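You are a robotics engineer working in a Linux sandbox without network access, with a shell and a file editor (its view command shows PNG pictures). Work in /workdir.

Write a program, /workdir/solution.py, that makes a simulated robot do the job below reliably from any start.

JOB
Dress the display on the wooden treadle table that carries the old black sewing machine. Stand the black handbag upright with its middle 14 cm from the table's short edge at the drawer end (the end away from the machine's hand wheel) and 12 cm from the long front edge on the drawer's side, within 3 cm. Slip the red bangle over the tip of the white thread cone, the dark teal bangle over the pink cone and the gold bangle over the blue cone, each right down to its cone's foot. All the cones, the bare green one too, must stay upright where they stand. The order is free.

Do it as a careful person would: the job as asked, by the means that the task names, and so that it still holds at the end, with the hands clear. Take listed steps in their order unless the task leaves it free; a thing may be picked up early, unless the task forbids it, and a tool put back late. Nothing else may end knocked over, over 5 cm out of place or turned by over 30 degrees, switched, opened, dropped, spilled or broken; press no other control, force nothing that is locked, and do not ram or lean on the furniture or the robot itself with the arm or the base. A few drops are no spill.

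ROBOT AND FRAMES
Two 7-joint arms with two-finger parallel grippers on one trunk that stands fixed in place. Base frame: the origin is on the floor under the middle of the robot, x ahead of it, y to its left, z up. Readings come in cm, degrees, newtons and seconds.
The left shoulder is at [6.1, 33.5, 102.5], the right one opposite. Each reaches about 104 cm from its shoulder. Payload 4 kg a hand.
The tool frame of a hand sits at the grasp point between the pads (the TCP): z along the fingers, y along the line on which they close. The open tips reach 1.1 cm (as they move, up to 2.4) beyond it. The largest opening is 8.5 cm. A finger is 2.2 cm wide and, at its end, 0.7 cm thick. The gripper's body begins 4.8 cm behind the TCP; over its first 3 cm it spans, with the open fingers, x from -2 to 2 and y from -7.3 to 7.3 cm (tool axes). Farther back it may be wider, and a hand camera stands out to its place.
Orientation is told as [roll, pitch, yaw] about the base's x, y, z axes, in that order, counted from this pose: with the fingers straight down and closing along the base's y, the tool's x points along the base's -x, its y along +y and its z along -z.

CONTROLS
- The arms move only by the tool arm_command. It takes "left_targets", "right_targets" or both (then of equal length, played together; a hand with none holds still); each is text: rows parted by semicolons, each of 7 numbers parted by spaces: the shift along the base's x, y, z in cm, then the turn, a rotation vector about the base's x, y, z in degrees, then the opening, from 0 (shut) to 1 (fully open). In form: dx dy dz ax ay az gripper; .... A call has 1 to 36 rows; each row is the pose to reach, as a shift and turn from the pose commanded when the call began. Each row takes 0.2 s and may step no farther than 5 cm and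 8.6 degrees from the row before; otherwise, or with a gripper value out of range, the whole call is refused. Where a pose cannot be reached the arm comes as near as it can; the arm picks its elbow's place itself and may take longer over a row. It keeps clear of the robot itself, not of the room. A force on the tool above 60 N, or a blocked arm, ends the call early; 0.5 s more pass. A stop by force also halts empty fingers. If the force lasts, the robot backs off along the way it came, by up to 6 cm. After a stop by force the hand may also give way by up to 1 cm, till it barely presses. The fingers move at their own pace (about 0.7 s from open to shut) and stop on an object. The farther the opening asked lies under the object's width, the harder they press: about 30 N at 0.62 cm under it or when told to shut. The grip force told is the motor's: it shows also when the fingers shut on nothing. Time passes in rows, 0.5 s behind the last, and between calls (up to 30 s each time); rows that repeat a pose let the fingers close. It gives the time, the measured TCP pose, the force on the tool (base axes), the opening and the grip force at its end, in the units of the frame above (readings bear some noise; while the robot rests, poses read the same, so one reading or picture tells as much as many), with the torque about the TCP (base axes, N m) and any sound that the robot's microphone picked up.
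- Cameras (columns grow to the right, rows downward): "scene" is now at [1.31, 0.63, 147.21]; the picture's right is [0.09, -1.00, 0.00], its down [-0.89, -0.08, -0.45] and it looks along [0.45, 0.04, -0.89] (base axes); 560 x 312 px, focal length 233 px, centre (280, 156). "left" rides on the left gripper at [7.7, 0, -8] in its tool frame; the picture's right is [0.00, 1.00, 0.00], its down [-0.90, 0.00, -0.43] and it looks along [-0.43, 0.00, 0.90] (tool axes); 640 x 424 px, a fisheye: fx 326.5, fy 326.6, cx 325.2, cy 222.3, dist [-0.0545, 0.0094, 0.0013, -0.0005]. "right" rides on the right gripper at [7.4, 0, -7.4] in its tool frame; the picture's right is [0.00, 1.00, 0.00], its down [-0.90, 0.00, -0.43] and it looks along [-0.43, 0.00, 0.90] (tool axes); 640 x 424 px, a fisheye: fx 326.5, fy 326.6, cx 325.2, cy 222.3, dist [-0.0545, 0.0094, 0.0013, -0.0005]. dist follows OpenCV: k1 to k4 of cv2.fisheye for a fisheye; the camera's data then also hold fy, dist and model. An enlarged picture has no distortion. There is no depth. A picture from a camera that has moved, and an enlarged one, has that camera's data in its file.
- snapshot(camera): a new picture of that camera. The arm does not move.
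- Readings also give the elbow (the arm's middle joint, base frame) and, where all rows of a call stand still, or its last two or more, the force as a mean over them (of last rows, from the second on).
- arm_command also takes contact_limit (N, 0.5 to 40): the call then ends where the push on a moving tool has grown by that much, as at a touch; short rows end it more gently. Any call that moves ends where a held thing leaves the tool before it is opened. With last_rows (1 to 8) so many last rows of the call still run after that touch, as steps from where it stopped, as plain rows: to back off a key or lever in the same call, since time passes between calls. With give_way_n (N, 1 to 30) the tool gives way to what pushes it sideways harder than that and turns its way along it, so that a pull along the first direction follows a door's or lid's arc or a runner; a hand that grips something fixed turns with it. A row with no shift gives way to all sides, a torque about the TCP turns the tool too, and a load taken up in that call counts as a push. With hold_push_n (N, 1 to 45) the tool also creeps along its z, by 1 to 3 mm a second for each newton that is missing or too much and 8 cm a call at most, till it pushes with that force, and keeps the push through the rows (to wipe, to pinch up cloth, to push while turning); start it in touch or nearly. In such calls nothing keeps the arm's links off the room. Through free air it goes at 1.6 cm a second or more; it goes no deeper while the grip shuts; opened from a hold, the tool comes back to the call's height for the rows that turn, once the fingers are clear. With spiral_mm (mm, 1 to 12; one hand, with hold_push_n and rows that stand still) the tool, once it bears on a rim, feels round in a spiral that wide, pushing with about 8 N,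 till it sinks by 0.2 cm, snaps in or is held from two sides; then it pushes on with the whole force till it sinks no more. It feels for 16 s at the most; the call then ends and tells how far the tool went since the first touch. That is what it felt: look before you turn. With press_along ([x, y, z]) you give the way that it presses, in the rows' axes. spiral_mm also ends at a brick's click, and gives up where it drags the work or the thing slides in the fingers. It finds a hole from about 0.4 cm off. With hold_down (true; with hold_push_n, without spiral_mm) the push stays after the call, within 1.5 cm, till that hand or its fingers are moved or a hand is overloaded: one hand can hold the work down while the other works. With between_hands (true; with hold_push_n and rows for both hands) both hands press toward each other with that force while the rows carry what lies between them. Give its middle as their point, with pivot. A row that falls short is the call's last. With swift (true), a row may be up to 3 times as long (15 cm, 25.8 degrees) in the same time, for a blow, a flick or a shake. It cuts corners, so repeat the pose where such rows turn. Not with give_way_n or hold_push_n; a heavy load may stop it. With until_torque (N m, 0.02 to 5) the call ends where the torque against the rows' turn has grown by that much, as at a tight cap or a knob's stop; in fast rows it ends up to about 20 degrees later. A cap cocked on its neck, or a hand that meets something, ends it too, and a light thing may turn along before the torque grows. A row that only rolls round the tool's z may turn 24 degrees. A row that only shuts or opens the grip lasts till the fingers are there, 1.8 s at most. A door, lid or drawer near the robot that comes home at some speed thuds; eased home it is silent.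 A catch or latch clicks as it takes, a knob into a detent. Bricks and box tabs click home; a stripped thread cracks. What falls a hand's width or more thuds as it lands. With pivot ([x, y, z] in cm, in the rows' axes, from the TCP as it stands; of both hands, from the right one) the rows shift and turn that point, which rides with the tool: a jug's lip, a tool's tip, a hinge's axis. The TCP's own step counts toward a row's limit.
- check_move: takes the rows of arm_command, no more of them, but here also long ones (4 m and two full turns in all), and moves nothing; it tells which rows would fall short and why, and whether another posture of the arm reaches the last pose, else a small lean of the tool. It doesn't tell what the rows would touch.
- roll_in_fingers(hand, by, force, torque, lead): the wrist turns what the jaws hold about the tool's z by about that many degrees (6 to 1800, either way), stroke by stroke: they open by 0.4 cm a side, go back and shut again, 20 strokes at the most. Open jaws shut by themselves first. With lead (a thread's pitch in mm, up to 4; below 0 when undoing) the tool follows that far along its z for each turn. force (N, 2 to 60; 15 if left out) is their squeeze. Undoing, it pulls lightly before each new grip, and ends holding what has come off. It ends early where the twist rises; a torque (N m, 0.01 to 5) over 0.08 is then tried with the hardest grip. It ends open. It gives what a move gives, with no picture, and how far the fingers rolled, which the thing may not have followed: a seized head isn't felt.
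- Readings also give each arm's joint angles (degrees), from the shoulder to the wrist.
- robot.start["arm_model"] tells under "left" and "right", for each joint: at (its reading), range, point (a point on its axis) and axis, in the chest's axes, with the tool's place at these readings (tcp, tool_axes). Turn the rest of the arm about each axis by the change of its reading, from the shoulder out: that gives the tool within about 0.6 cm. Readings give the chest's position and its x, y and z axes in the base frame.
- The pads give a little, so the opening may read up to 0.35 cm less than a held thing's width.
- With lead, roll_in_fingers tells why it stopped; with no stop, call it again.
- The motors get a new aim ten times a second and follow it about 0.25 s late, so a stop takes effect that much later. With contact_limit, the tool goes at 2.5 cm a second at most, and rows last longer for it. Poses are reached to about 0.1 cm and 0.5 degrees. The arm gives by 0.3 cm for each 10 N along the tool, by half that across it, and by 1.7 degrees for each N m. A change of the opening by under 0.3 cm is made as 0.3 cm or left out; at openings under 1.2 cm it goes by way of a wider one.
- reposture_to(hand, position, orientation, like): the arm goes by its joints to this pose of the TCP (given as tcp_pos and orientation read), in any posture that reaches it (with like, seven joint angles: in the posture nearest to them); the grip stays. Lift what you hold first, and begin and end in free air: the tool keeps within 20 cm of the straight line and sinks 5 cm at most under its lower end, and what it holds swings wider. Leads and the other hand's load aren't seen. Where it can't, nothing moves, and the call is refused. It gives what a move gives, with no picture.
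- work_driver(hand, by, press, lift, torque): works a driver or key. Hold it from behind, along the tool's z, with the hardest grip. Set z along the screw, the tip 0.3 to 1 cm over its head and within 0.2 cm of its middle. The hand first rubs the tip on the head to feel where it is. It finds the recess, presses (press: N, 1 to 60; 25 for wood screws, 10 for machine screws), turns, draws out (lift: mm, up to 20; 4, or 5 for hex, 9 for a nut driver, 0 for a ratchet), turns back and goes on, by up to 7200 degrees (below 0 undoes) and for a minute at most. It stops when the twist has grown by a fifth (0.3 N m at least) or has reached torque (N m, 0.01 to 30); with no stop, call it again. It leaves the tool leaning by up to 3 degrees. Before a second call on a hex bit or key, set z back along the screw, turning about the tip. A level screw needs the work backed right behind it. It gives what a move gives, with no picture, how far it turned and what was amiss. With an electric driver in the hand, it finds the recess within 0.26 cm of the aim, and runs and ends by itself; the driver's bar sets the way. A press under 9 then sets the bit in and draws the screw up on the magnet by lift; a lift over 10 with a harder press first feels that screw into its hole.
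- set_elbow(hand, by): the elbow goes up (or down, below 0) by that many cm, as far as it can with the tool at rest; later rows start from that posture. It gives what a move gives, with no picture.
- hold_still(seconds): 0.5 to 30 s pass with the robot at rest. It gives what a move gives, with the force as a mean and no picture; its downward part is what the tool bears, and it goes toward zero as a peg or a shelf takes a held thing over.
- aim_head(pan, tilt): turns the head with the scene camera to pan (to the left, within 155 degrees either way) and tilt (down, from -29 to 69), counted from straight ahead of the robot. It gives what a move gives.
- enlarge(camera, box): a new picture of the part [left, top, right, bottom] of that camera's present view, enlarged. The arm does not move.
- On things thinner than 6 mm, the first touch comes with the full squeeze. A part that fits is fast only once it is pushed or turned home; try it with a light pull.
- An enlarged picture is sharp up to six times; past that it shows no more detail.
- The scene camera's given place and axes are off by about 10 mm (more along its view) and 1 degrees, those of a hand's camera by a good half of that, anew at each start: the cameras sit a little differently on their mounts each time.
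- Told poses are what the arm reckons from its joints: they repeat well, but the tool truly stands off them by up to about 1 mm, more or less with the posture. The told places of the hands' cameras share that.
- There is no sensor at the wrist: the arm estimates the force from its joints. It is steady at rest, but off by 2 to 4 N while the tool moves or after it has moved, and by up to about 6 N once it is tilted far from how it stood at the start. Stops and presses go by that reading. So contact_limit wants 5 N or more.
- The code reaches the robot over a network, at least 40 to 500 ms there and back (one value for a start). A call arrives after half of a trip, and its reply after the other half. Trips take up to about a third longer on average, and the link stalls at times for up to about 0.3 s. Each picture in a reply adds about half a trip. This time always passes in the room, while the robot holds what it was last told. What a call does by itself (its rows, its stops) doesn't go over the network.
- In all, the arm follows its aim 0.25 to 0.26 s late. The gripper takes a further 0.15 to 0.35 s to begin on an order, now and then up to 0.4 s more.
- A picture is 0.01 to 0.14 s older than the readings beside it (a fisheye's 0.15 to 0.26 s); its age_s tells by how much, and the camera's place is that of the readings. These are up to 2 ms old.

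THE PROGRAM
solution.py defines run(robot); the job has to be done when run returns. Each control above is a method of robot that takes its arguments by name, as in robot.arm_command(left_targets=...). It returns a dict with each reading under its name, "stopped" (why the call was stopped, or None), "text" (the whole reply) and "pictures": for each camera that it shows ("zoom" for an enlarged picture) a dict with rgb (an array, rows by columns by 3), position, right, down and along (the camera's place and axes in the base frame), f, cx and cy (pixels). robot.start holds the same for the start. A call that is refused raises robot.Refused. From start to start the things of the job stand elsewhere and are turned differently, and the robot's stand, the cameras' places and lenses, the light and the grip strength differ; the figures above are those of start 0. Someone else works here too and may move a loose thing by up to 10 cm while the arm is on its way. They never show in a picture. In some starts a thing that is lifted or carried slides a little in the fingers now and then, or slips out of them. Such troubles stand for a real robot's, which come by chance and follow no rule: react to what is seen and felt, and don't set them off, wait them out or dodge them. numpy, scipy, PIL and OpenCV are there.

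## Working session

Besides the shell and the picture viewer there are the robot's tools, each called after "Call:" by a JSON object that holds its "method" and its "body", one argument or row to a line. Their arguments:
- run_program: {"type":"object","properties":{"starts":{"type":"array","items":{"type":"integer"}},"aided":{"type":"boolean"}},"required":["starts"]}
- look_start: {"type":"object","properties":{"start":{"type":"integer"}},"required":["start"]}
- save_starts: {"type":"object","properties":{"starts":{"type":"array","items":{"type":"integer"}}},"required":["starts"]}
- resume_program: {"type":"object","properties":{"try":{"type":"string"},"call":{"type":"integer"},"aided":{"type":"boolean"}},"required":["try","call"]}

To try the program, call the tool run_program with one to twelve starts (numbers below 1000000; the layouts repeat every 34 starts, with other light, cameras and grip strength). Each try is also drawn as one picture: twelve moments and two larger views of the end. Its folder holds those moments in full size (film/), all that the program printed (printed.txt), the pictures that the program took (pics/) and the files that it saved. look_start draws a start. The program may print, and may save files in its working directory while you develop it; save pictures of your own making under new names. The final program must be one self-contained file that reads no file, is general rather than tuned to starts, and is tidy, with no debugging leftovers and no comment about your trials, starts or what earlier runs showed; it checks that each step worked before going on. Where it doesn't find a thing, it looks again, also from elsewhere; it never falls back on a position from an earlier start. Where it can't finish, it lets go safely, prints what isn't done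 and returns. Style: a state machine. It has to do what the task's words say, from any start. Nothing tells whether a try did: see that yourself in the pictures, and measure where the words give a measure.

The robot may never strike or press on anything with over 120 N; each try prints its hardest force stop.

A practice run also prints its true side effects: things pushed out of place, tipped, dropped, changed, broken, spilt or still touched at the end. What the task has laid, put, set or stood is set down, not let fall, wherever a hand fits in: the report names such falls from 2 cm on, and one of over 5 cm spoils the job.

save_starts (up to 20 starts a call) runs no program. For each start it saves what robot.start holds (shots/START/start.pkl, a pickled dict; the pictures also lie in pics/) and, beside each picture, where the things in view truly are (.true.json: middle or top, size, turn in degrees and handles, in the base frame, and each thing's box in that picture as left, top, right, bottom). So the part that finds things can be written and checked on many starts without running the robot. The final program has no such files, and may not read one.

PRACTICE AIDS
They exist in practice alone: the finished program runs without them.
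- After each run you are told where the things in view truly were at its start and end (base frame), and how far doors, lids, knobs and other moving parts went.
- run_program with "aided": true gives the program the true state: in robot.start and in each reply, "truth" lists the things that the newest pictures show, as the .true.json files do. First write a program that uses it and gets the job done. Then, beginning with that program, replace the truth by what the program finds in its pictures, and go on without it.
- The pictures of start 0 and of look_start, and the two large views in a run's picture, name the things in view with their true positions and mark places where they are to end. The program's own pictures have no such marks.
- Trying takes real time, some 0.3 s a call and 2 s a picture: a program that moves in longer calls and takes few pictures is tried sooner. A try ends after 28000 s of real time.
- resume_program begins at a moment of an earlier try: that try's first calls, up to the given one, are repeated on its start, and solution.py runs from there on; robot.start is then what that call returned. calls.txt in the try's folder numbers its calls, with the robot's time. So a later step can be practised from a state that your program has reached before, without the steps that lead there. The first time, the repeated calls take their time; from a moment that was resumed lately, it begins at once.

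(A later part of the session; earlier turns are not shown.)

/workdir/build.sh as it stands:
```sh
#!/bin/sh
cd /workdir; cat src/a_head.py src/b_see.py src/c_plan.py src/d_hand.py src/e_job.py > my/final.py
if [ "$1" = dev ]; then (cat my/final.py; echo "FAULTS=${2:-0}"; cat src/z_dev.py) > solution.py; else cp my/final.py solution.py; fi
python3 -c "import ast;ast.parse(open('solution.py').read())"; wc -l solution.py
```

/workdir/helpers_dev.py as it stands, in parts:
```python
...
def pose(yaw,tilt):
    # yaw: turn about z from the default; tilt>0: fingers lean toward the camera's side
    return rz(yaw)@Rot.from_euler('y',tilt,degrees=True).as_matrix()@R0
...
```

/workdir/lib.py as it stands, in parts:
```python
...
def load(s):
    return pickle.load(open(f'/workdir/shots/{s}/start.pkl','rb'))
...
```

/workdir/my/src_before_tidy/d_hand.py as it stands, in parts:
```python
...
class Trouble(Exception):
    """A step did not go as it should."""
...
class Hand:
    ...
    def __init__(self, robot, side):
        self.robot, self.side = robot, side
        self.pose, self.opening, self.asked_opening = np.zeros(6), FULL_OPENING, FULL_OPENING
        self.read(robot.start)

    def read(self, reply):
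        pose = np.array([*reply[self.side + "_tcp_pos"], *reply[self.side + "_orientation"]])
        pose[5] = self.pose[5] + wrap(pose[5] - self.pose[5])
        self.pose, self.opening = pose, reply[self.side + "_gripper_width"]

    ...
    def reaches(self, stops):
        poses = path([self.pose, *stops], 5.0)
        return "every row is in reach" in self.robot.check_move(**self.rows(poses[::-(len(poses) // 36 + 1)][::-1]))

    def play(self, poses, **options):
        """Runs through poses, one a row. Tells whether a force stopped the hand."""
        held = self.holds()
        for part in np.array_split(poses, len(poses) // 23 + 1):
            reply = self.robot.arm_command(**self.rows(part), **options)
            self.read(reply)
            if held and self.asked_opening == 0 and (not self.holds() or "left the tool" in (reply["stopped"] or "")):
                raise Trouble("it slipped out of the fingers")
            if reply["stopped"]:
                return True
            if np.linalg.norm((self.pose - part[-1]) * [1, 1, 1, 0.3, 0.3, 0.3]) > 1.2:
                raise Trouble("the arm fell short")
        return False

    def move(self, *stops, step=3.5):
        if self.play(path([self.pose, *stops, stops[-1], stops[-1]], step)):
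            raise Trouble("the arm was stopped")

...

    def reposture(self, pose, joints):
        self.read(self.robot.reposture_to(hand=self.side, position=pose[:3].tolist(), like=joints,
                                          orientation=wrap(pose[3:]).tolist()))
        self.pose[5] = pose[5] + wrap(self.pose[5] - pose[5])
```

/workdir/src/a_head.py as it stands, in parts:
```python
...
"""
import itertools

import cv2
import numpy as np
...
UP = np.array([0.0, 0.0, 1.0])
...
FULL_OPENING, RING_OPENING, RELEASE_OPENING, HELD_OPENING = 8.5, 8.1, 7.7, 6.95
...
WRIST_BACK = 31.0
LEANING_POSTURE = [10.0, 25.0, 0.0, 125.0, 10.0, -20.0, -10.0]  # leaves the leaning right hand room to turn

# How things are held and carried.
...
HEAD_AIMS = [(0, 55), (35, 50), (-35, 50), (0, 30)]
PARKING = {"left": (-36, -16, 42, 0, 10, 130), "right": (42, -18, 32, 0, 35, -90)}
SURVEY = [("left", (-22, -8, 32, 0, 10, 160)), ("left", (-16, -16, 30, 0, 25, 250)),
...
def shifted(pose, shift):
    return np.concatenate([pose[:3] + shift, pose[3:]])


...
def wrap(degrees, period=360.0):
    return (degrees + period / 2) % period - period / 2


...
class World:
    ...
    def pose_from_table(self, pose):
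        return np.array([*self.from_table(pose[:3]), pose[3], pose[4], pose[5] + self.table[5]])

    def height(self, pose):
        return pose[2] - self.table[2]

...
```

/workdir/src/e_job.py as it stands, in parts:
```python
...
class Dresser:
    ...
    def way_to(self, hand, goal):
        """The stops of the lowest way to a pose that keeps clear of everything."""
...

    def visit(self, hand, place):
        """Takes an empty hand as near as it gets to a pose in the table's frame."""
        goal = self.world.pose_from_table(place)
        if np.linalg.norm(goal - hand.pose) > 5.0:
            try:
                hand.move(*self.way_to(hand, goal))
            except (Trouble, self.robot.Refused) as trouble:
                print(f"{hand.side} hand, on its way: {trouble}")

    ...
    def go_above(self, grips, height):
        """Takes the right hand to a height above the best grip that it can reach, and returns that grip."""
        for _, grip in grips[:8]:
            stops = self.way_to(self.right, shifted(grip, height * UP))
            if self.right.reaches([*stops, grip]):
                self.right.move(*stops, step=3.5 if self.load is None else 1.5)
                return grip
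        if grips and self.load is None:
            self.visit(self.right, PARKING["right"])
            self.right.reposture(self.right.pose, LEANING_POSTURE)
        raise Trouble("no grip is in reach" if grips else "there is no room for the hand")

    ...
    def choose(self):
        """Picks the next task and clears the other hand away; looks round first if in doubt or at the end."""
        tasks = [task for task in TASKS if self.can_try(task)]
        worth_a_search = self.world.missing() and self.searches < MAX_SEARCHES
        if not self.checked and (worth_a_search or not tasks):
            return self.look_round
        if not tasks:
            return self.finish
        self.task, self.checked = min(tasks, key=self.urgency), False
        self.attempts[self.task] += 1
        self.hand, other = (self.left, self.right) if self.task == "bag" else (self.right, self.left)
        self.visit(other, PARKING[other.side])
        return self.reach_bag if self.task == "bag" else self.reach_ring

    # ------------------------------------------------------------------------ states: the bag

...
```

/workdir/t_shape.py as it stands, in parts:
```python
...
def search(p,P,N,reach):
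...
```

```bash
cd /workdir && cat > t_post.py <<'E'
import glob,pickle,numpy as np,re
np.set_printoptions(precision=0,suppress=True,linewidth=200)
rows=[]
for f in glob.glob('shots/*/start.pkl'):
    s=pickle.load(open(f,'rb')); n=int(re.search(r'\d+',f).group())
    rows.append((n,np.array(s['right_joint angles']),np.array(s['left_joint angles']),np.array(s['right_tcp_pos']),np.array(s['left_tcp_pos']),s['right_orientation'],s['left_orientation']))
rows.sort(key=lambda r:(r[0]%34,r[0]))
for r in rows: print(r[0]%34,r[0],r[1].round().astype(int),r[2].round().astype(int),r[3].round().astype(int),r[4].round().astype(int))
print([ (j['range']) for j in s['arm_model']['right']['joints']] if 'joints' in s['arm_model']['right'] else s['arm_model']['right'])
E
python3 t_post.py; grep -l "short by" runs/*/trace.txt
```

```text
0 0 [-47  33 -88  82  33  96 143] [ 15  21 -25  73   9  88 142] [ 45 -31 111] [ 45  10 110]
0 68 [108 -29  61  90  26 104 136] [ 37  16  -7  60   2 104 137] [ 35 -30 116] [ 37   5 120]
0 102 [114 -25  71  89  24  99 139] [ 27  23 -12  63   5  94 143] [ 37 -27 115] [ 45   6 113]
1 1 [ -7  18 -43  80  12  87 144] [ 23   4 -10  75   1 101 147] [ 43 -16 110] [ 35  15 120]
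1 69 [-26  11 -54  78   9  95 153] [ 26   7 -10  75   1  99 144] [ 40 -22 116] [ 35  13 118]
1 103 [ -8  19 -46  82  14  85 142] [ 35   7   0  77   0  96 145] [ 43 -16 109] [ 36  12 117]
2 2 [106 -24  64  83  23 107 142] [ 18  24 -25  66  10  92 138] [ 35 -30 120] [ 45   7 111]
2 70 [-50  33 -88  87  33  92 144] [ 25  11 -17  71   3  98 139] [ 44 -32 109] [ 36   9 117]
2 104 [109 -29  61  85  26 108 137] [ 28  25 -13  56   5 100 141] [ 35 -30 119] [ 46   5 115]
3 3 [-27  12 -57  80  10  93 151] [  2  14 -29  80   7  88 150] [ 40 -22 114] [ 43  17 112]
3 37 [ -6  16 -42  75  11  93 146] [ -2  16 -36  75   9  92 147] [ 43 -17 114] [ 43  16 113]
3 71 [ 17   6 -20  80   2  94 144] [  1  15 -32  80   8  87 148] [ 35 -13 115] [ 43  16 110]
4 4 [ 30   2  -1  78   0 100 149] [  4  12 -23  83   5  86 153] [ 34 -16 119] [ 42  18 111]
5 5 [-13  14 -45  78  10  92 149] [  0  12 -27  78   5  92 153] [ 42 -19 114] [ 42  19 114]
5 73 [ 32   4  -1  76   0 100 147] [  2  19 -36  78  11  87 143] [ 35 -15 119] [ 44  14 110]
6 6 [121 -26  71  80  26 108 136] [ 27   7 -10  78   1  95 143] [ 37 -27 119] [ 36  12 116]
6 74 [-49  25 -95  84  25  97 137] [  7  19 -31  76  10  88 143] [ 39 -25 114] [ 44  13 110]
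7 7 [ 32   5   0  75   0 101 147] [ -2  14 -32  82   7  86 150] [ 35 -14 119] [ 43  18 110]
7 41 [-13  13 -44  74   9  97 151] [  2   9 -21  76   3  96 158] [ 41 -20 117] [ 41  21 116]
7 75 [  5  16 -29  78   8  87 147] [ -1  12 -28  86   5  84 153] [ 44 -15 111] [ 42  19 110]
8 8 [-22  14 -54  80  11  91 148] [ 16  22 -26  67  10  92 140] [ 41 -20 113] [ 45   9 112]
8 42 [ 21   2 -11  82   0  96 148] [  6  19 -32  78  10  85 143] [ 34 -16 117] [ 44  13 109]
8 76 [131 -20  89  81  20  98 142] [ 39  11   0  76   0  92 141] [ 40 -23 116] [ 37   8 114]
9 9 [-52  30 -90  82  31  96 147] [ 38  15  -5  66   2  99 137] [ 43 -33 112] [ 37   5 117]
9 43 [118 -39  75  93  38  96 139] [ 17  20 -20  68   7  93 144] [ 42 -35 109] [ 45  10 113]
9 77 [118 -37  75  90  36  99 140] [ 32  25  -6  55   3 100 143] [ 42 -34 111] [ 46   5 115]
10 10 [-47  16 -82  74  16 103 149] [ 40   9   3  77   0  94 144] [ 38 -25 120] [ 36  10 115]
10 44 [ 34   1   4  80   0  99 150] [  2  17 -33  79   9  86 146] [ 34 -17 119] [ 44  15 110]
10 78 [-20  15 -54  80  13  90 146] [ 37  10  -1  75   0  95 142] [ 42 -19 113] [ 36   9 116]
11 11 [-41  30 -79  81  29  92 145] [  8  16 -25  72   7  93 148] [ 46 -29 110] [ 44  15 114]
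11 45 [-40  24 -86  85  24  93 136] [ 36   8   1  72   0 100 145] [ 40 -22 112] [ 36  11 119]
11 79 [ 34   1   5  78   0 101 150] [ 30   6  -5  76   1  98 145] [ 34 -17 120] [ 35  13 118]
12 12 [130 -29  74  77  29 109 132] [ 31  11 -10  73   2  96 140] [ 39 -25 119] [ 37   8 116]
12 46 [128 -18  89  79  18 101 145] [ 34   7  -1  73   0 100 145] [ 39 -24 118] [ 36  12 119]
12 80 [-25  14 -58  78  12  94 149] [ 39  11   0  76   0  93 141] [ 41 -21 115] [ 37   8 114]
13 13 [-40  20 -82  82  20  95 141] [  1  17 -34  76   9  90 146] [ 40 -23 114] [ 43  15 112]
13 47 [-21  14 -55  78  12  94 148] [ 38  12  -2  72   0  95 140] [ 41 -20 115] [ 37   7 115]
13 81 [-44  27 -91  89  27  91 133] [ 17  21 -22  66   8  94 143] [ 40 -23 110] [ 45  10 113]
14 14 [-43  18 -82  79  18  98 145] [ 29   5  -4  75   0 100 147] [ 39 -24 116] [ 35  14 119]
14 82 [-32   9 -57  79   8  96 156] [ 13   3 -20  81   1  96 147] [ 39 -24 117] [ 34  16 117]
15 15 [-17  10 -42  82   6  90 155] [-11  13 -42  82   9  88 150] [ 40 -22 113] [ 42  19 112]
15 49 [ 31   4  -1  77   0  99 148] [ 20  10 -21  72   4  99 140] [ 34 -15 119] [ 36  11 118]
15 83 [133 -25  82  77  26 105 136] [ 33   5  -1  78   0  96 146] [ 40 -23 119] [ 35  14 117]
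16 16 [119 -26  71  83  25 104 137] [ 19  21 -20  68   7  92 143] [ 37 -27 118] [ 45   9 112]
16 50 [ 30   0   2  80   0 100 151] [ 27   9 -11  76   2  95 142] [ 33 -18 119] [ 36  11 116]
16 84 [-30  18 -68  81  16  92 144] [ 37  12  -3  72   1  96 140] [ 41 -21 113] [ 37   8 116]
17 17 [133 -18  95  80  18  98 145] [ 39  11   0  76   0  93 141] [ 40 -22 117] [ 37   8 114]
17 51 [-31  17 -68  79  15  94 145] [ 14  22 -26  78   9  82 141] [ 41 -21 115] [ 45  10 107]
17 85 [-35  15 -68  81  14  94 148] [  8  19 -29  74   9  90 144] [ 40 -22 114] [ 44  13 111]
18 18 [-36  18 -75  77  18  98 144] [ 28   9 -10  71   2 100 142] [ 40 -22 116] [ 36  11 119]
18 52 [-23  15 -58  78  13  93 147] [ -1  19 -40  79  12  86 142] [ 41 -20 114] [ 44  14 109]
18 86 [ 28   2  -2  80   0  98 149] [ 17  22 -22  77   8  82 141] [ 34 -17 118] [ 45   9 107]
19 19 [-37  22 -80  82  22  94 138] [-18  20 -58  82  17  87 140] [ 41 -22 113] [ 43  17 110]
19 53 [-34  23 -80  81  23  94 136] [  5  18 -32  77  10  87 144] [ 41 -21 113] [ 44  13 110]
19 87 [-38  20 -78  87  20  88 141] [ 27   9 -11  71   2 100 142] [ 40 -22 111] [ 36  11 119]
20 20 [115 -24  71  84  24 103 139] [ 30  11 -10  71   2  98 140] [ 37 -27 118] [ 37   9 117]
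20 54 [125 -30  73  91  29  98 130] [ 29  11 -12  74   2  96 140] [ 38 -25 113] [ 36   9 116]
20 88 [-42  23 -84  90  23  88 138] [ 43  15   2  63   0 102 139] [ 40 -23 110] [ 37   5 119]
21 21 [-43  27 -90  88  27  91 134] [  9  20 -30  72  10  91 143] [ 40 -23 111] [ 44  12 112]
21 55 [-47  29 -81  85  28  90 148] [ 31   8  -6  78   1  94 143] [ 45 -31 109] [ 36  11 115]
21 89 [-28   7 -49  81   5  94 160] [  7  19 -31  75  10  88 143] [ 39 -24 116] [ 44  12 111]
22 22 [-11  14 -44  77  10  93 148] [ 36   9  -1  77   0  94 143] [ 42 -19 114] [ 36  10 116]
22 90 [ 33   6  -1  73   0 101 146] [ 34   7  -2  79   0  94 144] [ 35 -14 119] [ 36  12 116]
23 23 [109 -21  70  83  21 104 144] [ 25  24 -16  61   6  96 141] [ 36 -28 119] [ 46   6 113]
23 57 [-47  32 -87  82  32  95 143] [ 35  28  -5  53   2  99 141] [ 45 -31 111] [ 46   2 114]
23 91 [111 -28  79  82  28 102 152] [ 34  26  -3  49   2 105 144] [ 41 -36 116] [ 46   5 118]
24 24 [114 -35  73  87  34 102 144] [ 13  22 -50  59  17 106 124] [ 41 -36 113] [ 37   5 120]
24 58 [113 -37  75  94  36  96 142] [ 15  22 -24  78   9  82 142] [ 41 -36 109] [ 45  10 107]
24 92 [-44  36 -90  83  37  95 138] [ 17  21 -21  68   8  92 143] [ 46 -29 109] [ 45  10 112]
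25 25 [109 -22  70  87  21 100 143] [ 20  36 -21  54  12  92 143] [ 36 -28 117] [ 54   6 107]
25 93 [-53  32 -93  82  32  98 145] [ 24  36 -15  45   9 100 146] [ 43 -33 113] [ 54   6 111]
26 26 [-14  13 -44  79   9  92 150] [  9  19 -29  71   9  92 143] [ 42 -20 114] [ 44  12 112]
26 60 [130 -26  83  86  26  96 135] [  0  15 -32  82   8  86 148] [ 40 -23 114] [ 43  17 110]
26 94 [-16  11 -42  86   7  86 154] [  4  16 -31  73   8  93 147] [ 41 -21 111] [ 43  15 114]
27 27 [-40  20 -78  86  19  90 142] [ 39  13  -1  69   0  99 140] [ 40 -22 111] [ 37   7 117]
27 61 [ 29   0   1  81   0  99 152] [  3  14 -28  79   6  89 150] [ 33 -18 118] [ 43  17 112]
27 95 [ 30   1   1  80   0  99 150] [ 15  22 -24  77   9  82 141] [ 34 -17 119] [ 45   9 107]
28 28 [-40  30 -79  80  30  93 144] [ 16  22 -25  70   9  90 140] [ 46 -28 110] [ 45   9 110]
28 62 [ 32   2   2  80   0  99 150] [ 20  23 -19  75   7  83 141] [ 34 -17 118] [ 45   8 107]
28 96 [121 -30  70  90  28 100 132] [ 29  11 -12  73   2  97 140] [ 38 -26 114] [ 37   9 117]
29 29 [122 -28  71  80  27 107 134] [ 45  12   7  74  -1  94 142] [ 38 -27 119] [ 37   7 115]
29 63 [-46  23 -89  85  23  94 139] [  0  18 -36  82  10  84 145] [ 39 -24 113] [ 43  15 109]
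29 97 [ 31   2   0  80   0  98 149] [  6  19 -32  77  10  86 143] [ 34 -16 118] [ 44  13 110]
30 30 [113 -35  75  90  34  99 144] [ 28  11 -12  75   2  95 140] [ 41 -36 112] [ 36   9 115]
30 64 [125 -30  73  90  29  98 130] [  8  19 -30  73  10  90 143] [ 38 -25 113] [ 44  12 111]
30 98 [112 -35  75  92  34  97 144] [ 27  23 -12  63   5  94 143] [ 41 -36 111] [ 45   7 113]
31 31 [-16  11 -44  81   8  91 153] [  6  19 -31  77  10  86 143] [ 41 -21 114] [ 44  13 109]
31 65 [134 -22  88  77  22 103 140] [ -2  16 -38  74  10  92 146] [ 40 -23 118] [ 43  16 114]
31 99 [ 14   4 -19  81   1  95 147] [ 23   4 -10  76   1 100 147] [ 34 -15 116] [ 35  15 119]
32 32 [-48  30 -84  84  30  92 146] [ 24  11 -18  78   4  92 138] [ 45 -31 110] [ 37   9 114]
32 66 [-32  19 -70  87  18  87 142] [  7  19 -31  71  10  92 143] [ 41 -21 110] [ 44  13 113]
32 100 [-46  22 -87  86  22  92 140] [-11  21 -54  80  17  87 139] [ 39 -24 112] [ 43  15 110]
33 33 [-40  35 -85  81  35  95 139] [-18  17 -55  74  14  96 145] [ 47 -28 109] [ 42  19 115]
33 101 [-35  23 -80  82  22  93 137] [-19  19 -59  84  17  85 141] [ 41 -21 113] [ 42  18 109]
{'at': [-32.09, 9.43, -57.15, 78.72, 8.15, 96.02, 156.14], 'range': [[-175.0, 175.0], [-126.0, 126.0], [-175.0, 175.0], [2.0, 145.0], [-175.0, 175.0], [-117.0, 117.0], [-175.0, 175.0]], 'point': [[6.0, -33.0, -12.84], [5.71, -33.46, 0.0], [8.3, -35.83, 20.75], [10.95, -37.08, 41.6], [29.64, -28.13, 43.89], [39.27, -23.85, 45.01], [39.3, -23.88, 28.27]], 'axis': [[0.0, 0.0, 1.0], [0.5312, 0.8472, 0.0], [-0.1388, 0.087, -0.9865], [-0.414, 0.8998, 0.1376], [-0.9094, -0.4022, -0.1059], [-0.4042, 0.9147, -0.0034], [-0.0022, 0.0027, 1.0]], 'slides': [False, False, False, False, False, False, False], 'tcp': [39.33, -23.92, 14.06], 'tool_axes': [[-1.0, 0.0004, -0.0022],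 [0.0004, 1.0, -0.0027], [0.0022, -0.0027, -1.0]]}
runs/011_start37/trace.txt
runs/016_start3/trace.txt
runs/017_start118/trace.txt
runs/018_start145/trace.txt
runs/018_start157/trace.txt
```

```bash
cd /workdir && for r in 011_start37 016_start3 017_start118 018_start157; do echo $r; grep -B1 -A2 "short by" runs/$r/trace.txt | sed 's/  */ /g' | cut -c1-220 | head -12; done; echo; for r in runs/01[5678]_*; do echo "$r $(grep -m4 ' r \[' $r/trace.txt | sed 's/.*8.5[0-9]* \(\[[^]]*\]\).*/\1/' | tr -s ' ' | tr '\n' ' ')"; done; cat runs/018_start145/calls.txt | head -12 | cut -c1-250
```

```text
011_start37
 0.0 == survey None
 4.7 l [-90.05 73.92 36.47] [-1. 2. 32.] 8.51 [ 34 51 -2 12 0 117 118] [-2.0, 0.7, 1.1] ['row 7 (row 7: joint 6 at its end (1 is at the shoulder); short by 2.4 cm and 3.0 degrees)']
 4.7 picture 0
 6.0 l [-89.89 73.61 36.39] [-1. 2. 33.] 8.51 [ 34 52 -2 10 0 118 117] [-1.8, 0.6, 1.8] ['row 1 (row 1: joint 6 at its end (1 is at the shoulder); short by 3.1 cm and 6.0 degrees)']
 6.0 picture 1
 8.8 r [-77.69 45.03 34.82] [0. 5. 8.] 8.51 [ -4 51 -32 18 26 118 176] [0.6, 1.2, 0.3] ['row 8 (row 8: joint 6, 7 at its end (1 is at the shoulder); short by 0.9 cm and 0.0 degrees)']
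 8.8 picture 2
 10.1 r [-77.54 44.86 34.74] [-0. 5. 8.] 8.51 [ -4 51 -32 18 27 117 176] [0.2, -1.0, 0.5] ['row 1 (row 1: joint 6, 7 at its end (1 is at the shoulder); short by 3.3 cm and 2.0 degrees)']
 10.1 picture 3
 11.3 r [-77.23 44.61 34.66] [0. 4. 8.] 8.51 [ -4 51 -32 18 27 117 176] [0.7, 0.3, -0.5] ['row 1 (row 1: joint 6, 7 at its end (1 is at the shoulder); short by 3.1 cm and 3.0 degrees)']
 11.3 picture 4
 12.7 r [-76.99 44.39 34.56] [0. 4. 7.] 8.51 [ -4 52 -32 17 27 118 176] [-1.6, 1.3, 1.1] ['row 1 (row 1: joint 6, 7 at its end (1 is at the shoulder); short by 3.1 cm and 5.0 degrees)']
016_start3
 111.0 picture 14
 116.0 r [ 24.37 -16.78 21.82] [ 0. 31. -44.] 7.7 [ -23 90 -133 94 -90 -102 175] [1.2, -0.7, 2.1] ['row 8 (row 8: joint 7 at its end (1 is at the shoulder); short by 1.0 cm and 10.0 degrees)']
 116.0 picture 15
 120.7 l [-15.96 -15.92 30.07] [ -0. 25. 250.] 8.51 [ -4 -2 -24 111 10 47 -25] [1.6, 2.9, 0.2] 
--
 174.8 picture 24
 179.7 r [ 24.37 -16.87 21.73] [ -0. 31. -44.] 7.73 [ -20 93 -138 94 -86 -108 176] [-0.1, -1.0, 1.4] ['row 8 (row 8: joint 7 at its end (1 is at the shoulder); short by 1.0 cm and 9.0 degrees)']
 179.7 picture 25
 184.3 l [-16. -15.98 30.09] [ 0. 25. 250.] 8.51 [ -8 -2 -27 111 9 47 -24] [1.8, 2.9, 0.8] 
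--
 238.9 picture 34
 244.3 r [ 24.44 -16.88 21.74] [ -0. 31. -45.] 7.73 [ -20 94 -139 94 -86 -108 175] [-1.0, -0.3, 1.7] ['row 8 (row 8: joint 7 at its end (1 is at the shoulder); short by 1.0 cm and 9.0 degrees)']
017_start118
 19.8 picture 4
 24.5 r [24.26 -9.37 23.84] [ -0. 25. -168.] 8.53 [ 175 -64 89 68 88 114 -119] [1.0, -0.1, 0.4] ['row 12 (row 12: joint 1 at its end (1 is at the shoulder); short by 0.5 cm and 2.0 degrees)']
 24.5 picture 5
 24.5 bag[ -2.6 -13.3 -0. ] e0.13/0.0 white[10.8 -1.9 0. ] e0.08/0.1 pink[24. -2.2 0. ] e0.17/0.1 blue[34.5 -4.3 0. ] e0.29/0.1 green[-27.7 7.6 -0. ] e0.11/0.0 red[ 14.5 -16.4 -0. ] e0.14/-0.0 teal[ 24. -16.3 -0. ] e0.18
018_start157
 321.0 r [23.07 -9.92 23.55] [ 0. 25. -82.] 7.72 [ 33 21 26 98 154 -42 -146] [2.4, 0.2, 2.4] 
 324.3 r [23.61 -9.37 23.82] [ 0. 25. -138.] 7.72 [ 61 82 131 88 97 -106 -175] [1.4, -0.2, 0.4] ['row 9 (row 9: joint 7 at its end (1 is at the shoulder); short by 0.1 cm and 5.0 degrees)']
 324.3 picture 45
 328.4 l [-11.55 -12.72 30.01] [ 0. 17. 168.] 8.53 [-36 25 -72 93 11 68 47] [0.4, -0.8, 1.1] 
--
 404.3 r [23.01 -9.93 23.57] [ 0. 25. -82.] 7.75 [ 63 44 87 98 114 -70 -116] [0.8, -1.4, 0.3] 
 407.6 r [23.66 -9.27 23.78] [ 0. 25. -138.] 7.75 [ 61 82 130 88 97 -105 -175] [0.1, -0.1, 1.5] ['row 9 (row 9: joint 7 at its end (1 is at the shoulder); short by 0.1 cm and 5.0 degrees)']
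 407.6 picture 57
 411.7 l [-11.6 -12.75 30.01] [ 0. 17. 168.] 8.53 [-122 -20 -115 93 -35 80 94] [-1.3, -1.0, 0.7] 

runs/015_start32 [-19 50 -59 68 16 87 99] [-54 46 -67 110 -9 34 84] [-50 3 -58 134 -28 12 40] [ 26 30 -10 81 31 74 -104] 
runs/015_start37 [ 1 54 -30 40 0 97 107] [-29 40 -40 98 -34 39 98] [ 35 12 21 122 -26 14 26] [ 56 56 69 54 -27 86 -68] 
runs/015_start41 [ -2 50 -32 52 0 92 108] [-32 38 -42 103 -36 39 103] [ 21 8 6 126 -22 12 26] [ 60 48 61 66 -17 77 -70] 
runs/015_start43 [154 -57 110 60 27 95 98] [119 -54 106 104 7 40 73] [116 -9 115 131 -14 12 32] [ 175 -41 129 77 55 86 -112] 
runs/015_start47 [-10 47 -39 59 4 89 107] [-43 38 -48 106 -32 39 102] [ -3 5 -13 130 -18 11 25] [ 50 38 38 73 2 72 -82] 
runs/015_start8 [ -9 47 -39 59 4 88 107] [-42 38 -48 106 -32 37 101] [ 3 5 -9 130 -15 10 20] [ 52 39 41 72 0 72 -81] 
runs/015_start85 [-15 46 -48 68 8 85 104] [-49 40 -57 110 -24 36 97] [-34 2 -43 133 -28 12 37] [ 31 30 -3 80 28 74 -102] 
runs/015_start93 [-25 52 -64 66 21 91 101] [-60 50 -69 106 -2 41 82] [-72 8 -71 132 -26 14 48] [ 20 28 -10 84 31 70 -99] 
runs/016_start2 [155 -54 116 63 22 92 100] [120 -50 110 107 -2 38 80] [117 -6 116 132 -23 13 40] [ 175 -40 127 78 56 87 -114] 
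runs/016_start3 [ -1 56 -39 40 7 97 103] [-34 43 -49 97 -23 36 89] [ 27 12 11 121 -14 13 15] [ 54 52 60 55 -20 83 -72] 
runs/016_start4 [ 16 40 8 64 -26 90 126] [ 0 27 8 111 -66 58 128] [ 39 2 22 133 -16 10 18] [ 62 40 50 74 -6 73 -78] 
runs/016_start5 [ -1 48 -33 54 0 90 107] [-32 38 -43 104 -36 38 102] [ 28 7 10 128 -14 11 16] [ 62 47 60 67 -16 77 -72] 
runs/017_start108 [154 -51 113 71 21 88 97] [119 -49 108 113 -2 36 80] [ 76 -4 70 137 -26 12 40] [ 63 36 55 84 -5 66 -73] 
runs/017_start112 [-13 49 -47 60 10 89 104] [-46 42 -56 106 -22 36 93] [ -9 5 -20 130 -18 11 25] [ 47 36 32 73 6 72 -85] 
runs/017_start113 [159 -55 114 62 23 91 95] [124 -50 109 109 1 33 74] [138 -5 131 132 -15 11 26] [ 175 -53 105 74 71 103 -124] 
runs/017_start114 [-13 54 -55 54 17 94 102] [-48 48 -62 101 -8 39 82] [-22 8 -31 128 -19 11 31] [ 48 38 36 73 4 70 -80] 
runs/017_start117 [ 16 36 7 72 -26 85 124] [ 0 24 7 118 -69 55 130] [ 31 0 7 135 19 11 -24] [ 47 33 17 76 16 75 -99] 
runs/017_start118 [164 -59 115 49 27 98 98] [128 -53 110 101 5 37 70] [156 -10 148 125 -6 12 17] [ 175 -64 89 68 88 114 -119] 
runs/017_start120 [ -5 47 -30 57 -1 91 113] [-35 36 -38 104 -39 44 109] [ 1 6 -8 129 -29 13 38] [ 55 40 47 74 -4 70 -75] 
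runs/017_start121 [ 7 44 -12 58 -14 89 114] [-15 29 -17 108 -59 45 118] [ 55 7 37 129 -17 11 14] [ 65 52 71 66 -25 81 -68] 
runs/017_start122 [-20 55 -63 57 22 94 100] [-55 52 -68 102 1 39 76] [-39 8 -43 128 -15 12 30] [ 37 34 20 75 15 70 -87] 
runs/017_start123 [ -7 49 -36 54 3 92 110] [-38 39 -44 101 -31 43 102] [ 0 7 -8 128 -29 12 39] [ 55 42 50 71 -7 72 -72] 
runs/017_start124 [ 2 55 -31 39 1 97 105] [-29 40 -42 98 -33 37 96] [ 36 12 21 121 -22 14 21] [ 56 56 68 53 -26 86 -69] 
runs/017_start126 [-20 56 -61 55 22 96 104] [-55 52 -67 98 -1 44 81] [-49 12 -50 127 -19 14 40] [ 38 33 24 77 12 67 -82] 
runs/018_start137 [ 0 60 -44 32 13 103 106] [-34 48 -53 92 -15 40 84] [ 11 13 -3 119 -16 13 22] [ 51 52 55 53 -17 82 -71] 
runs/018_start145 [ 35 54 89 67 -55 117 -175] [ 35 54 89 67 -55 117 -176] [ 34 54 89 68 -55 117 -176] [ 35 55 90 69 -56 118 -175] 
runs/018_start150 [ 13 52 7 41 -28 100 118] [ 0 33 4 99 -64 56 118] [ 54 14 43 122 -43 17 41] [ 58 61 83 53 -40 91 -63] 
runs/018_start157 [-16 53 -60 59 19 90 96] [-50 49 -67 106 -3 32 75] [-10 6 -23 129 -7 11 12] [ 45 36 26 72 11 73 -89] 
runs/018_start158 [ 1 62 -52 30 20 104 102] [-37 52 -62 92 -2 38 73] [ 10 14 -7 118 -6 14 11] [ 48 50 45 51 -9 82 -76] 
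runs/018_start169 [ -7 54 -52 51 16 93 99] [-42 47 -61 102 -9 34 80] [ 9 8 -7 126 -10 11 14] [ 56 44 48 65 -7 76 -76] 
1 5.3 s arm_command
2 5.4 s snapshot
3 9.4 s arm_command
4 9.5 s snapshot
5 11.5 s arm_command
6 11.6 s snapshot
7 12.4 s arm_command
8 12.5 s snapshot
9 13.4 s arm_command
10 13.4 s snapshot
11 14.3 s arm_command
12 14.4 s snapshot
```

```bash
cd /workdir && python3 - <<'E'
import re
def sub(f,a,b):
    s=open(f).read(); assert s.count(a)==1,(f,a,s.count(a)); open(f,'w').write(s.replace(a,b))
sub('src/a_head.py','''LEANING_POSTURE = [10.0, 25.0, 0.0, 125.0, 10.0, -20.0, -10.0]  # leaves the leaning right hand room to turn
''','''ROOMY_POSTURES = {"left": [-10, 0, -5, 85, -10, 100, 125], "right": [-10, 10, -10, 115, -10, 30, 20]}
SWING_HEIGHT = 25.0  # above which an arm may change its posture
''')
sub('src/a_head.py','"right": (42, -18, 32, 0, 35, -90)}','"right": (42, -18, 36, 0, 35, -90)}')
sub('src/a_head.py','import itertools\n','import itertools\nfrom contextlib import suppress\n')
sub('src/d_hand.py','''FULL_OPENING, FULL_OPENING
        self.read''','''FULL_OPENING, FULL_OPENING
        self.cramped = False  # its present posture has kept it from a pose
        self.read''')
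sub('src/d_hand.py','''                raise Trouble("the arm fell short")''','''                self.cramped = True
                raise Trouble("the arm fell short")''')
sub('src/d_hand.py','''    def reposture(self, pose, joints):
        self.read(self.robot.reposture_to(hand=self.side, position=pose[:3].tolist(), like=joints,
                                          orientation=wrap(pose[3:]).tolist()))
        self.pose[5] = pose[5] + wrap(self.pose[5] - pose[5])
''','''    def reposture(self, pose):
        self.read(self.robot.reposture_to(hand=self.side, position=pose[:3].tolist(), like=ROOMY_POSTURES[self.side],
                                          orientation=wrap(pose[3:]).tolist()))
        self.pose[5], self.cramped = pose[5] + wrap(self.pose[5] - pose[5]), False
''')
sub('src/e_job.py','''    def visit(self, hand, place):
        """Takes an empty hand as near as it gets to a pose in the table's frame."""
        goal = self.world.pose_from_table(place)
        if np.linalg.norm(goal - hand.pose) > 5.0:
            try:
''','''    def unwind(self, hand):
        """Lifts an empty hand well clear, then swings it to its parking place in a posture with room to turn."""
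        parking = self.world.pose_from_table(PARKING[hand.side])
        with suppress(Trouble):
            hand.move(shifted(hand.pose, max(parking[2] - hand.pose[2], 0.0) * UP))
        if self.world.height(hand.pose) > SWING_HEIGHT:
            with suppress(self.robot.Refused):
                hand.reposture(parking)

    def visit(self, hand, place):
        """Takes an empty hand as near as it gets to a pose in the table's frame."""
        goal = self.world.pose_from_table(place)
        if hand.cramped or not hand.reaches(self.way_to(hand, goal)):
            self.unwind(hand)
        if np.linalg.norm(goal - hand.pose) > 5.0:
            try:
''')
sub('src/e_job.py','''        if grips and self.load is None:
            self.visit(self.right, PARKING["right"])
            self.right.reposture(self.right.pose, LEANING_POSTURE)
''','''        self.right.cramped = bool(grips)
''')
sub('src/e_job.py','''        self.visit(other, PARKING[other.side])
        return''','''        self.visit(other, PARKING[other.side])
        if self.hand.cramped:
            self.unwind(self.hand)
        return''')
E
./build.sh dev 0
```

```text
1199 solution.py
```

Call:
{"method": "save_starts", "body": {
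  "starts": [145,170,171,172,173,174,175,176,177,178,179,180,181,182,183,184,185,186,187,188]
}}

```text
shots/145: start.pkl, pics/000_scene.true.json, pics/000_right.true.json, pics/000_left.true.json
shots/170: start.pkl, pics/000_scene.true.json, pics/000_right.true.json, pics/000_left.true.json
shots/171: start.pkl, pics/000_scene.true.json, pics/000_right.true.json, pics/000_left.true.json
shots/172: start.pkl, pics/000_scene.true.json, pics/000_right.true.json, pics/000_left.true.json
shots/173: start.pkl, pics/000_scene.true.json, pics/000_right.true.json, pics/000_left.true.json
shots/174: start.pkl, pics/000_scene.true.json, pics/000_right.true.json, pics/000_left.true.json
shots/175: start.pkl, pics/000_scene.true.json, pics/000_right.true.json, pics/000_left.true.json
shots/176: start.pkl, pics/000_scene.true.json, pics/000_right.true.json, pics/000_left.true.json
shots/177: start.pkl, pics/000_scene.true.json, pics/000_right.true.json, pics/000_left.true.json
shots/178: start.pkl, pics/000_scene.true.json, pics/000_right.true.json, pics/000_left.true.json
shots/179: start.pkl, pics/000_scene.true.json, pics/000_right.true.json, pics/000_left.true.json
shots/180: start.pkl, pics/000_scene.true.json, pics/000_right.true.json, pics/000_left.true.json
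shots/181: start.pkl, pics/000_scene.true.json, pics/000_right.true.json, pics/000_left.true.json
shots/182: start.pkl, pics/000_scene.true.json, pics/000_right.true.json, pics/000_left.true.json
shots/183: start.pkl, pics/000_scene.true.json, pics/000_right.true.json, pics/000_left.true.json
shots/184: start.pkl, pics/000_scene.true.json, pics/000_right.true.json, pics/000_left.true.json
shots/185: start.pkl, pics/000_scene.true.json, pics/000_right.true.json, pics/000_left.true.json
shots/186: start.pkl, pics/000_scene.true.json, pics/000_right.true.json, pics/000_left.true.json
shots/187: start.pkl, pics/000_scene.true.json, pics/000_right.true.json, pics/000_left.true.json
shots/188: start.pkl, pics/000_scene.true.json, pics/000_right.true.json, pics/000_left.true.json
```

```bash
cd /workdir && python3 t_post.py | awk '$2==145 || $2>=170' | head -20
```

```text
0 170 [121 -35  78  86  35 100 142] [ 15  20 -23  68   8  93 143] [ 43 -33 112] [ 45  10 113]
1 171 [-36  20 -74  90  19  85 141] [ 32   8  -4  76   0  96 144] [ 41 -22 109] [ 36  12 117]
2 172 [106 -21  68  82  20 106 145] [ 20  36 -20  54  12  91 143] [ 36 -29 120] [ 54   6 107]
3 173 [-20  19 -60  80  16  90 141] [-11  11 -38  80   7  92 153] [ 42 -18 112] [ 41  20 114]
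4 174 [ -8  15 -42  77  10  92 147] [ -2  12 -30  75   6  95 152] [ 42 -18 113] [ 42  19 115]
5 175 [ 38   0   8  80   0 100 151] [  1  14 -31  73   7  95 150] [ 33 -18 119] [ 43  17 115]
6 176 [121 -26  72  84  26 103 136] [ 29  11 -12  72   2  97 140] [ 38 -26 117] [ 37   9 117]
7 177 [ -4  18 -42  73  12  93 144] [  0  18 -36  80  10  85 144] [ 43 -15 113] [ 44  15 109]
8 178 [-49  22 -89  88  22  92 141] [  4  20 -34  82  11  81 142] [ 39 -25 112] [ 44  13 107]
9 145 [  35   25   67   80  -23   90 -151] [ 30  12 -12  70   2  98 139] [ 49 -38 109] [ 37   8 117]
9 179 [-50  23 -91  88  23  92 139] [ 24  10 -17  73   3  97 140] [ 39 -25 112] [ 36  10 117]
10 180 [-42  20 -83  82  20  96 142] [  0  17 -36  78  10  88 145] [ 40 -23 115] [ 43  15 111]
11 181 [ 23   0  -6  80   0 100 152] [ 28  11 -14  75   3  94 139] [ 33 -18 119] [ 37   9 115]
12 182 [-32  12 -62  75  11  99 152] [ 16  22 -23  77   8  82 142] [ 40 -23 118] [ 45   9 107]
13 183 [-32  22 -76  84  22  90 138] [ -1  16 -36  78   9  88 146] [ 41 -20 111] [ 43  16 111]
14 184 [-28  12 -56  78  10  95 153] [ -6  14 -40  74   9  94 148] [ 40 -22 116] [ 42  18 115]
15 185 [ 31   3   0  77   0 100 148] [ 31   4  -1  78   0  98 148] [ 34 -15 119] [ 35  15 118]
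16 186 [122 -28  72  86  27 102 134] [ 16  22 -24  77   9  82 141] [ 38 -26 116] [ 45   9 107]
17 187 [-41  19 -80  83  19  93 142] [ -1  16 -36  80   9  86 146] [ 40 -23 113] [ 43  16 110]
18 188 [-15  15 -49  76  11  95 148] [ 16  20 -22  68   7  94 144] [ 42 -19 115] [ 45  11 113]
```

Call:
{"method": "run_program", "body": {
  "starts": [145,118,170,176],
  "aided": true
}}

```text
start 145: the program ran to its end; ended at 240 s after 143 calls; force stops 0; side effects: none; picture: runs/020_start145/film.png
truly, at the start (base frame, cm): quilted handbag middle [46.1, 6.5, 83.7], turned -68.0 degrees; treadle table top top [60.5, 3.5, 76.0], turned -70.0 degrees; bangle middle [49.9, -12.8, 76.9], turned -90.0 degrees; thread cone middle [61.2, -9.7, 81.7], turned 27.0 degrees; bangle middle [53.2, -21.7, 76.9], turned -90.0 degrees; thread cone middle [64.1, -20.0, 81.7], turned 177.0 degrees; bangle middle [54.8, -30.6, 76.9], turned -94.0 degrees; thread cone middle [65.8, -29.1, 81.7], turned 130.0 degrees; thread cone middle [58.0, 33.3, 81.7], turned 173.0 degrees; old sewing machine hand wheel middle [78.9, -13.4, 89.2], turned to -0.0 degrees (shut 0.0, open 360.0)
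truly, at the end (base frame, cm): quilted handbag middle [42.5, 22.5, 83.7], turned -68.0 degrees; treadle table top top [60.5, 3.5, 76.0], turned -70.0 degrees; bangle middle [61.0, -9.6, 79.2], turned -85.0 degrees; thread cone middle [61.1, -9.6, 81.7], turned 27.0 degrees; bangle middle [64.2, -19.9, 79.2], turned -161.0 degrees; thread cone middle [64.2, -19.9, 81.7], turned 177.0 degrees; bangle middle [65.9, -29.0, 79.1], turned -67.0 degrees; thread cone middle [65.9, -29.0, 81.7], turned 130.0 degrees; thread cone middle [58.0, 33.3, 81.7], turned 173.0 degrees; old sewing machine hand wheel middle [78.9, -13.4, 89.2], turned to -0.0 degrees (shut 0.0, open 360.0)
truly, parts that move: old sewing machine hand wheel turns from 0 (shut) to 360 (open) degrees: -0 at the start, -0 to -0 on the way, -0 at the end; treadle table drawer slides from 0 (shut) to 225 (open) mm: 0 at the start, 0 to 0 on the way, 0 at the end; treadle table flywheel turns from 0 (shut) to 360 (open) degrees: -0 at the start, -0 to -0 on the way, -0 at the end
The display is dressed.
time 240.0 attempts [1, 1, 1, 3] cpu 24 forearm 20.4

start 118: the program ran to its end; ended at 204 s after 107 calls; force stops 0; side effects: none; picture: runs/020_start118/film.png
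truly, at the start (base frame, cm): quilted handbag middle [52.0, 6.3, 83.7], turned -68.0 degrees; bangle middle [54.9, -10.8, 76.9], turned -90.0 degrees; thread cone middle [67.3, -2.4, 81.7], turned -162.0 degrees; bangle middle [58.2, -19.7, 76.9], turned -90.0 degrees; thread cone middle [71.4, -14.9, 81.7], turned -107.0 degrees; bangle middle [61.4, -28.6, 76.9], turned -90.0 degrees; thread cone middle [73.0, -25.4, 81.7], turned -90.0 degrees; thread cone middle [62.9, 36.9, 81.7], turned 111.0 degrees
truly, at the end (base frame, cm): quilted handbag middle [47.7, 27.4, 83.7], turned -68.0 degrees; treadle table top top [65.5, 8.5, 76.0], turned -70.0 degrees; bangle middle [67.3, -2.5, 79.1], turned -90.0 degrees; thread cone middle [67.3, -2.5, 81.7], turned -162.0 degrees; bangle middle [71.5, -15.0, 79.2], turned -55.0 degrees; thread cone middle [71.5, -15.0, 81.7], turned -107.0 degrees; bangle middle [73.2, -25.6, 79.0], turned -90.0 degrees; thread cone middle [73.2, -25.6, 81.7], turned -90.0 degrees; thread cone middle [62.9, 36.9, 81.7], turned 111.0 degrees; old sewing machine hand wheel middle [83.9, -8.4, 89.2], turned to -0.0 degrees (shut 0.0, open 360.0)
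truly, parts that move: treadle table drawer slides from 0 (shut) to 225 (open) mm: 0 at the start, 0 to 0 on the way, 0 at the end; old sewing machine hand wheel turns from 0 (shut) to 360 (open) degrees: -0 at the start, -0 to -0 on the way, -0 at the end; treadle table flywheel turns from 0 (shut) to 360 (open) degrees: -0 at the start, -0 to -0 on the way, -0 at the end
The display is dressed.
time 204.0 attempts [1, 1, 1, 1] cpu 20 forearm 22.2

start 170: the program ran to its end; ended at 183 s after 106 calls; force stops 0; side effects: none; picture: runs/020_start170/film.png
truly, at the start (base frame, cm): quilted handbag middle [41.8, 4.3, 83.7], turned -68.0 degrees; treadle table top top [55.5, 3.5, 76.0], turned -70.0 degrees; bangle middle [43.3, -14.0, 76.9], turned 106.0 degrees; thread cone middle [55.5, -9.9, 81.7], turned -90.0 degrees; bangle middle [48.2, -24.8, 76.9], turned -90.0 degrees; thread cone middle [58.3, -20.6, 81.7], turned -90.0 degrees; bangle middle [51.4, -33.7, 76.9], turned -90.0 degrees; thread cone middle [63.0, -30.6, 81.7], turned -90.0 degrees; thread cone middle [53.8, 32.7, 81.7], turned -114.0 degrees; old sewing machine hand wheel middle [73.9, -13.4, 89.2], turned to -0.0 degrees (shut 0.0, open 360.0)
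truly, at the end (base frame, cm): quilted handbag middle [37.7, 22.5, 83.7], turned -68.0 degrees; treadle table top top [55.5, 3.5, 76.0], turned -70.0 degrees; bangle middle [55.5, -9.9, 79.1], turned 131.0 degrees; thread cone middle [55.5, -9.9, 81.7], turned -90.0 degrees; bangle middle [58.4, -20.6, 79.0], turned -45.0 degrees; thread cone middle [58.4, -20.6, 81.7], turned -90.0 degrees; bangle middle [63.0, -30.7, 79.1], turned -95.0 degrees; thread cone middle [63.0, -30.7, 81.7], turned -90.0 degrees; thread cone middle [53.8, 32.7, 81.7], turned -114.0 degrees; old sewing machine hand wheel middle [73.9, -13.4, 89.2], turned to -0.0 degrees (shut 0.0, open 360.0)
truly, parts that move: old sewing machine hand wheel turns from 0 (shut) to 360 (open) degrees: -0 at the start, -0 to -0 on the way, -0 at the end; treadle table drawer slides from 0 (shut) to 225 (open) mm: 0 at the start, 0 to 0 on the way, 0 at the end; treadle table flywheel turns from 0 (shut) to 360 (open) degrees: -0 at the start, -0 to -0 on the way, -0 at the end
The display is dressed.
time 182.9 attempts [1, 1, 1, 1] cpu 22 forearm 21.9

start 176: the program ran to its end; ended at 200 s after 106 calls; force stops 0; side effects: none; picture: runs/020_start176/film.png
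truly, at the start (base frame, cm): quilted handbag middle [40.9, 10.2, 83.7], turned -68.0 degrees; treadle table top top [55.5, 8.5, 76.0], turned -70.0 degrees; bangle middle [43.2, -9.2, 76.9], turned -90.0 degrees; thread cone middle [54.9, -2.0, 81.7], turned -157.0 degrees; bangle middle [46.4, -18.1, 76.9], turned -90.0 degrees; thread cone middle [58.6, -14.9, 81.7], turned 117.0 degrees; bangle middle [51.1, -28.2, 76.9], turned -170.0 degrees; thread cone middle [61.3, -23.9, 81.7], turned -90.0 degrees; thread cone middle [30.0, 31.8, 81.7], turned 75.0 degrees
truly, at the end (base frame, cm): quilted handbag middle [37.8, 27.3, 83.7], turned -108.0 degrees; treadle table top top [55.5, 8.5, 76.0], turned -70.0 degrees; bangle middle [54.9, -2.1, 79.1], turned -65.0 degrees; thread cone middle [54.9, -2.1, 81.7], turned -157.0 degrees; bangle middle [58.6, -15.0, 79.2], turned -176.0 degrees; thread cone middle [58.6, -15.0, 81.7], turned 117.0 degrees; bangle middle [61.5, -23.9, 79.1], turned -152.0 degrees; thread cone middle [61.5, -23.9, 81.7], turned -90.0 degrees; thread cone middle [30.0, 31.8, 81.7], turned 75.0 degrees; old sewing machine hand wheel middle [73.9, -8.4, 89.2], turned to -0.0 degrees (shut 0.0, open 360.0)
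truly, parts that move: treadle table drawer slides from 0 (shut) to 225 (open) mm: 0 at the start, 0 to 0 on the way, 0 at the end; old sewing machine hand wheel turns from 0 (shut) to 360 (open) degrees: -0 at the start, -0 to -0 on the way, -0 at the end; treadle table flywheel turns from 0 (shut) to 360 (open) degrees: -0 at the start, -0 to -0 on the way, -0 at the end
The display is dressed.
time 199.4 attempts [1, 1, 1, 1] cpu 24 forearm 22.2
```

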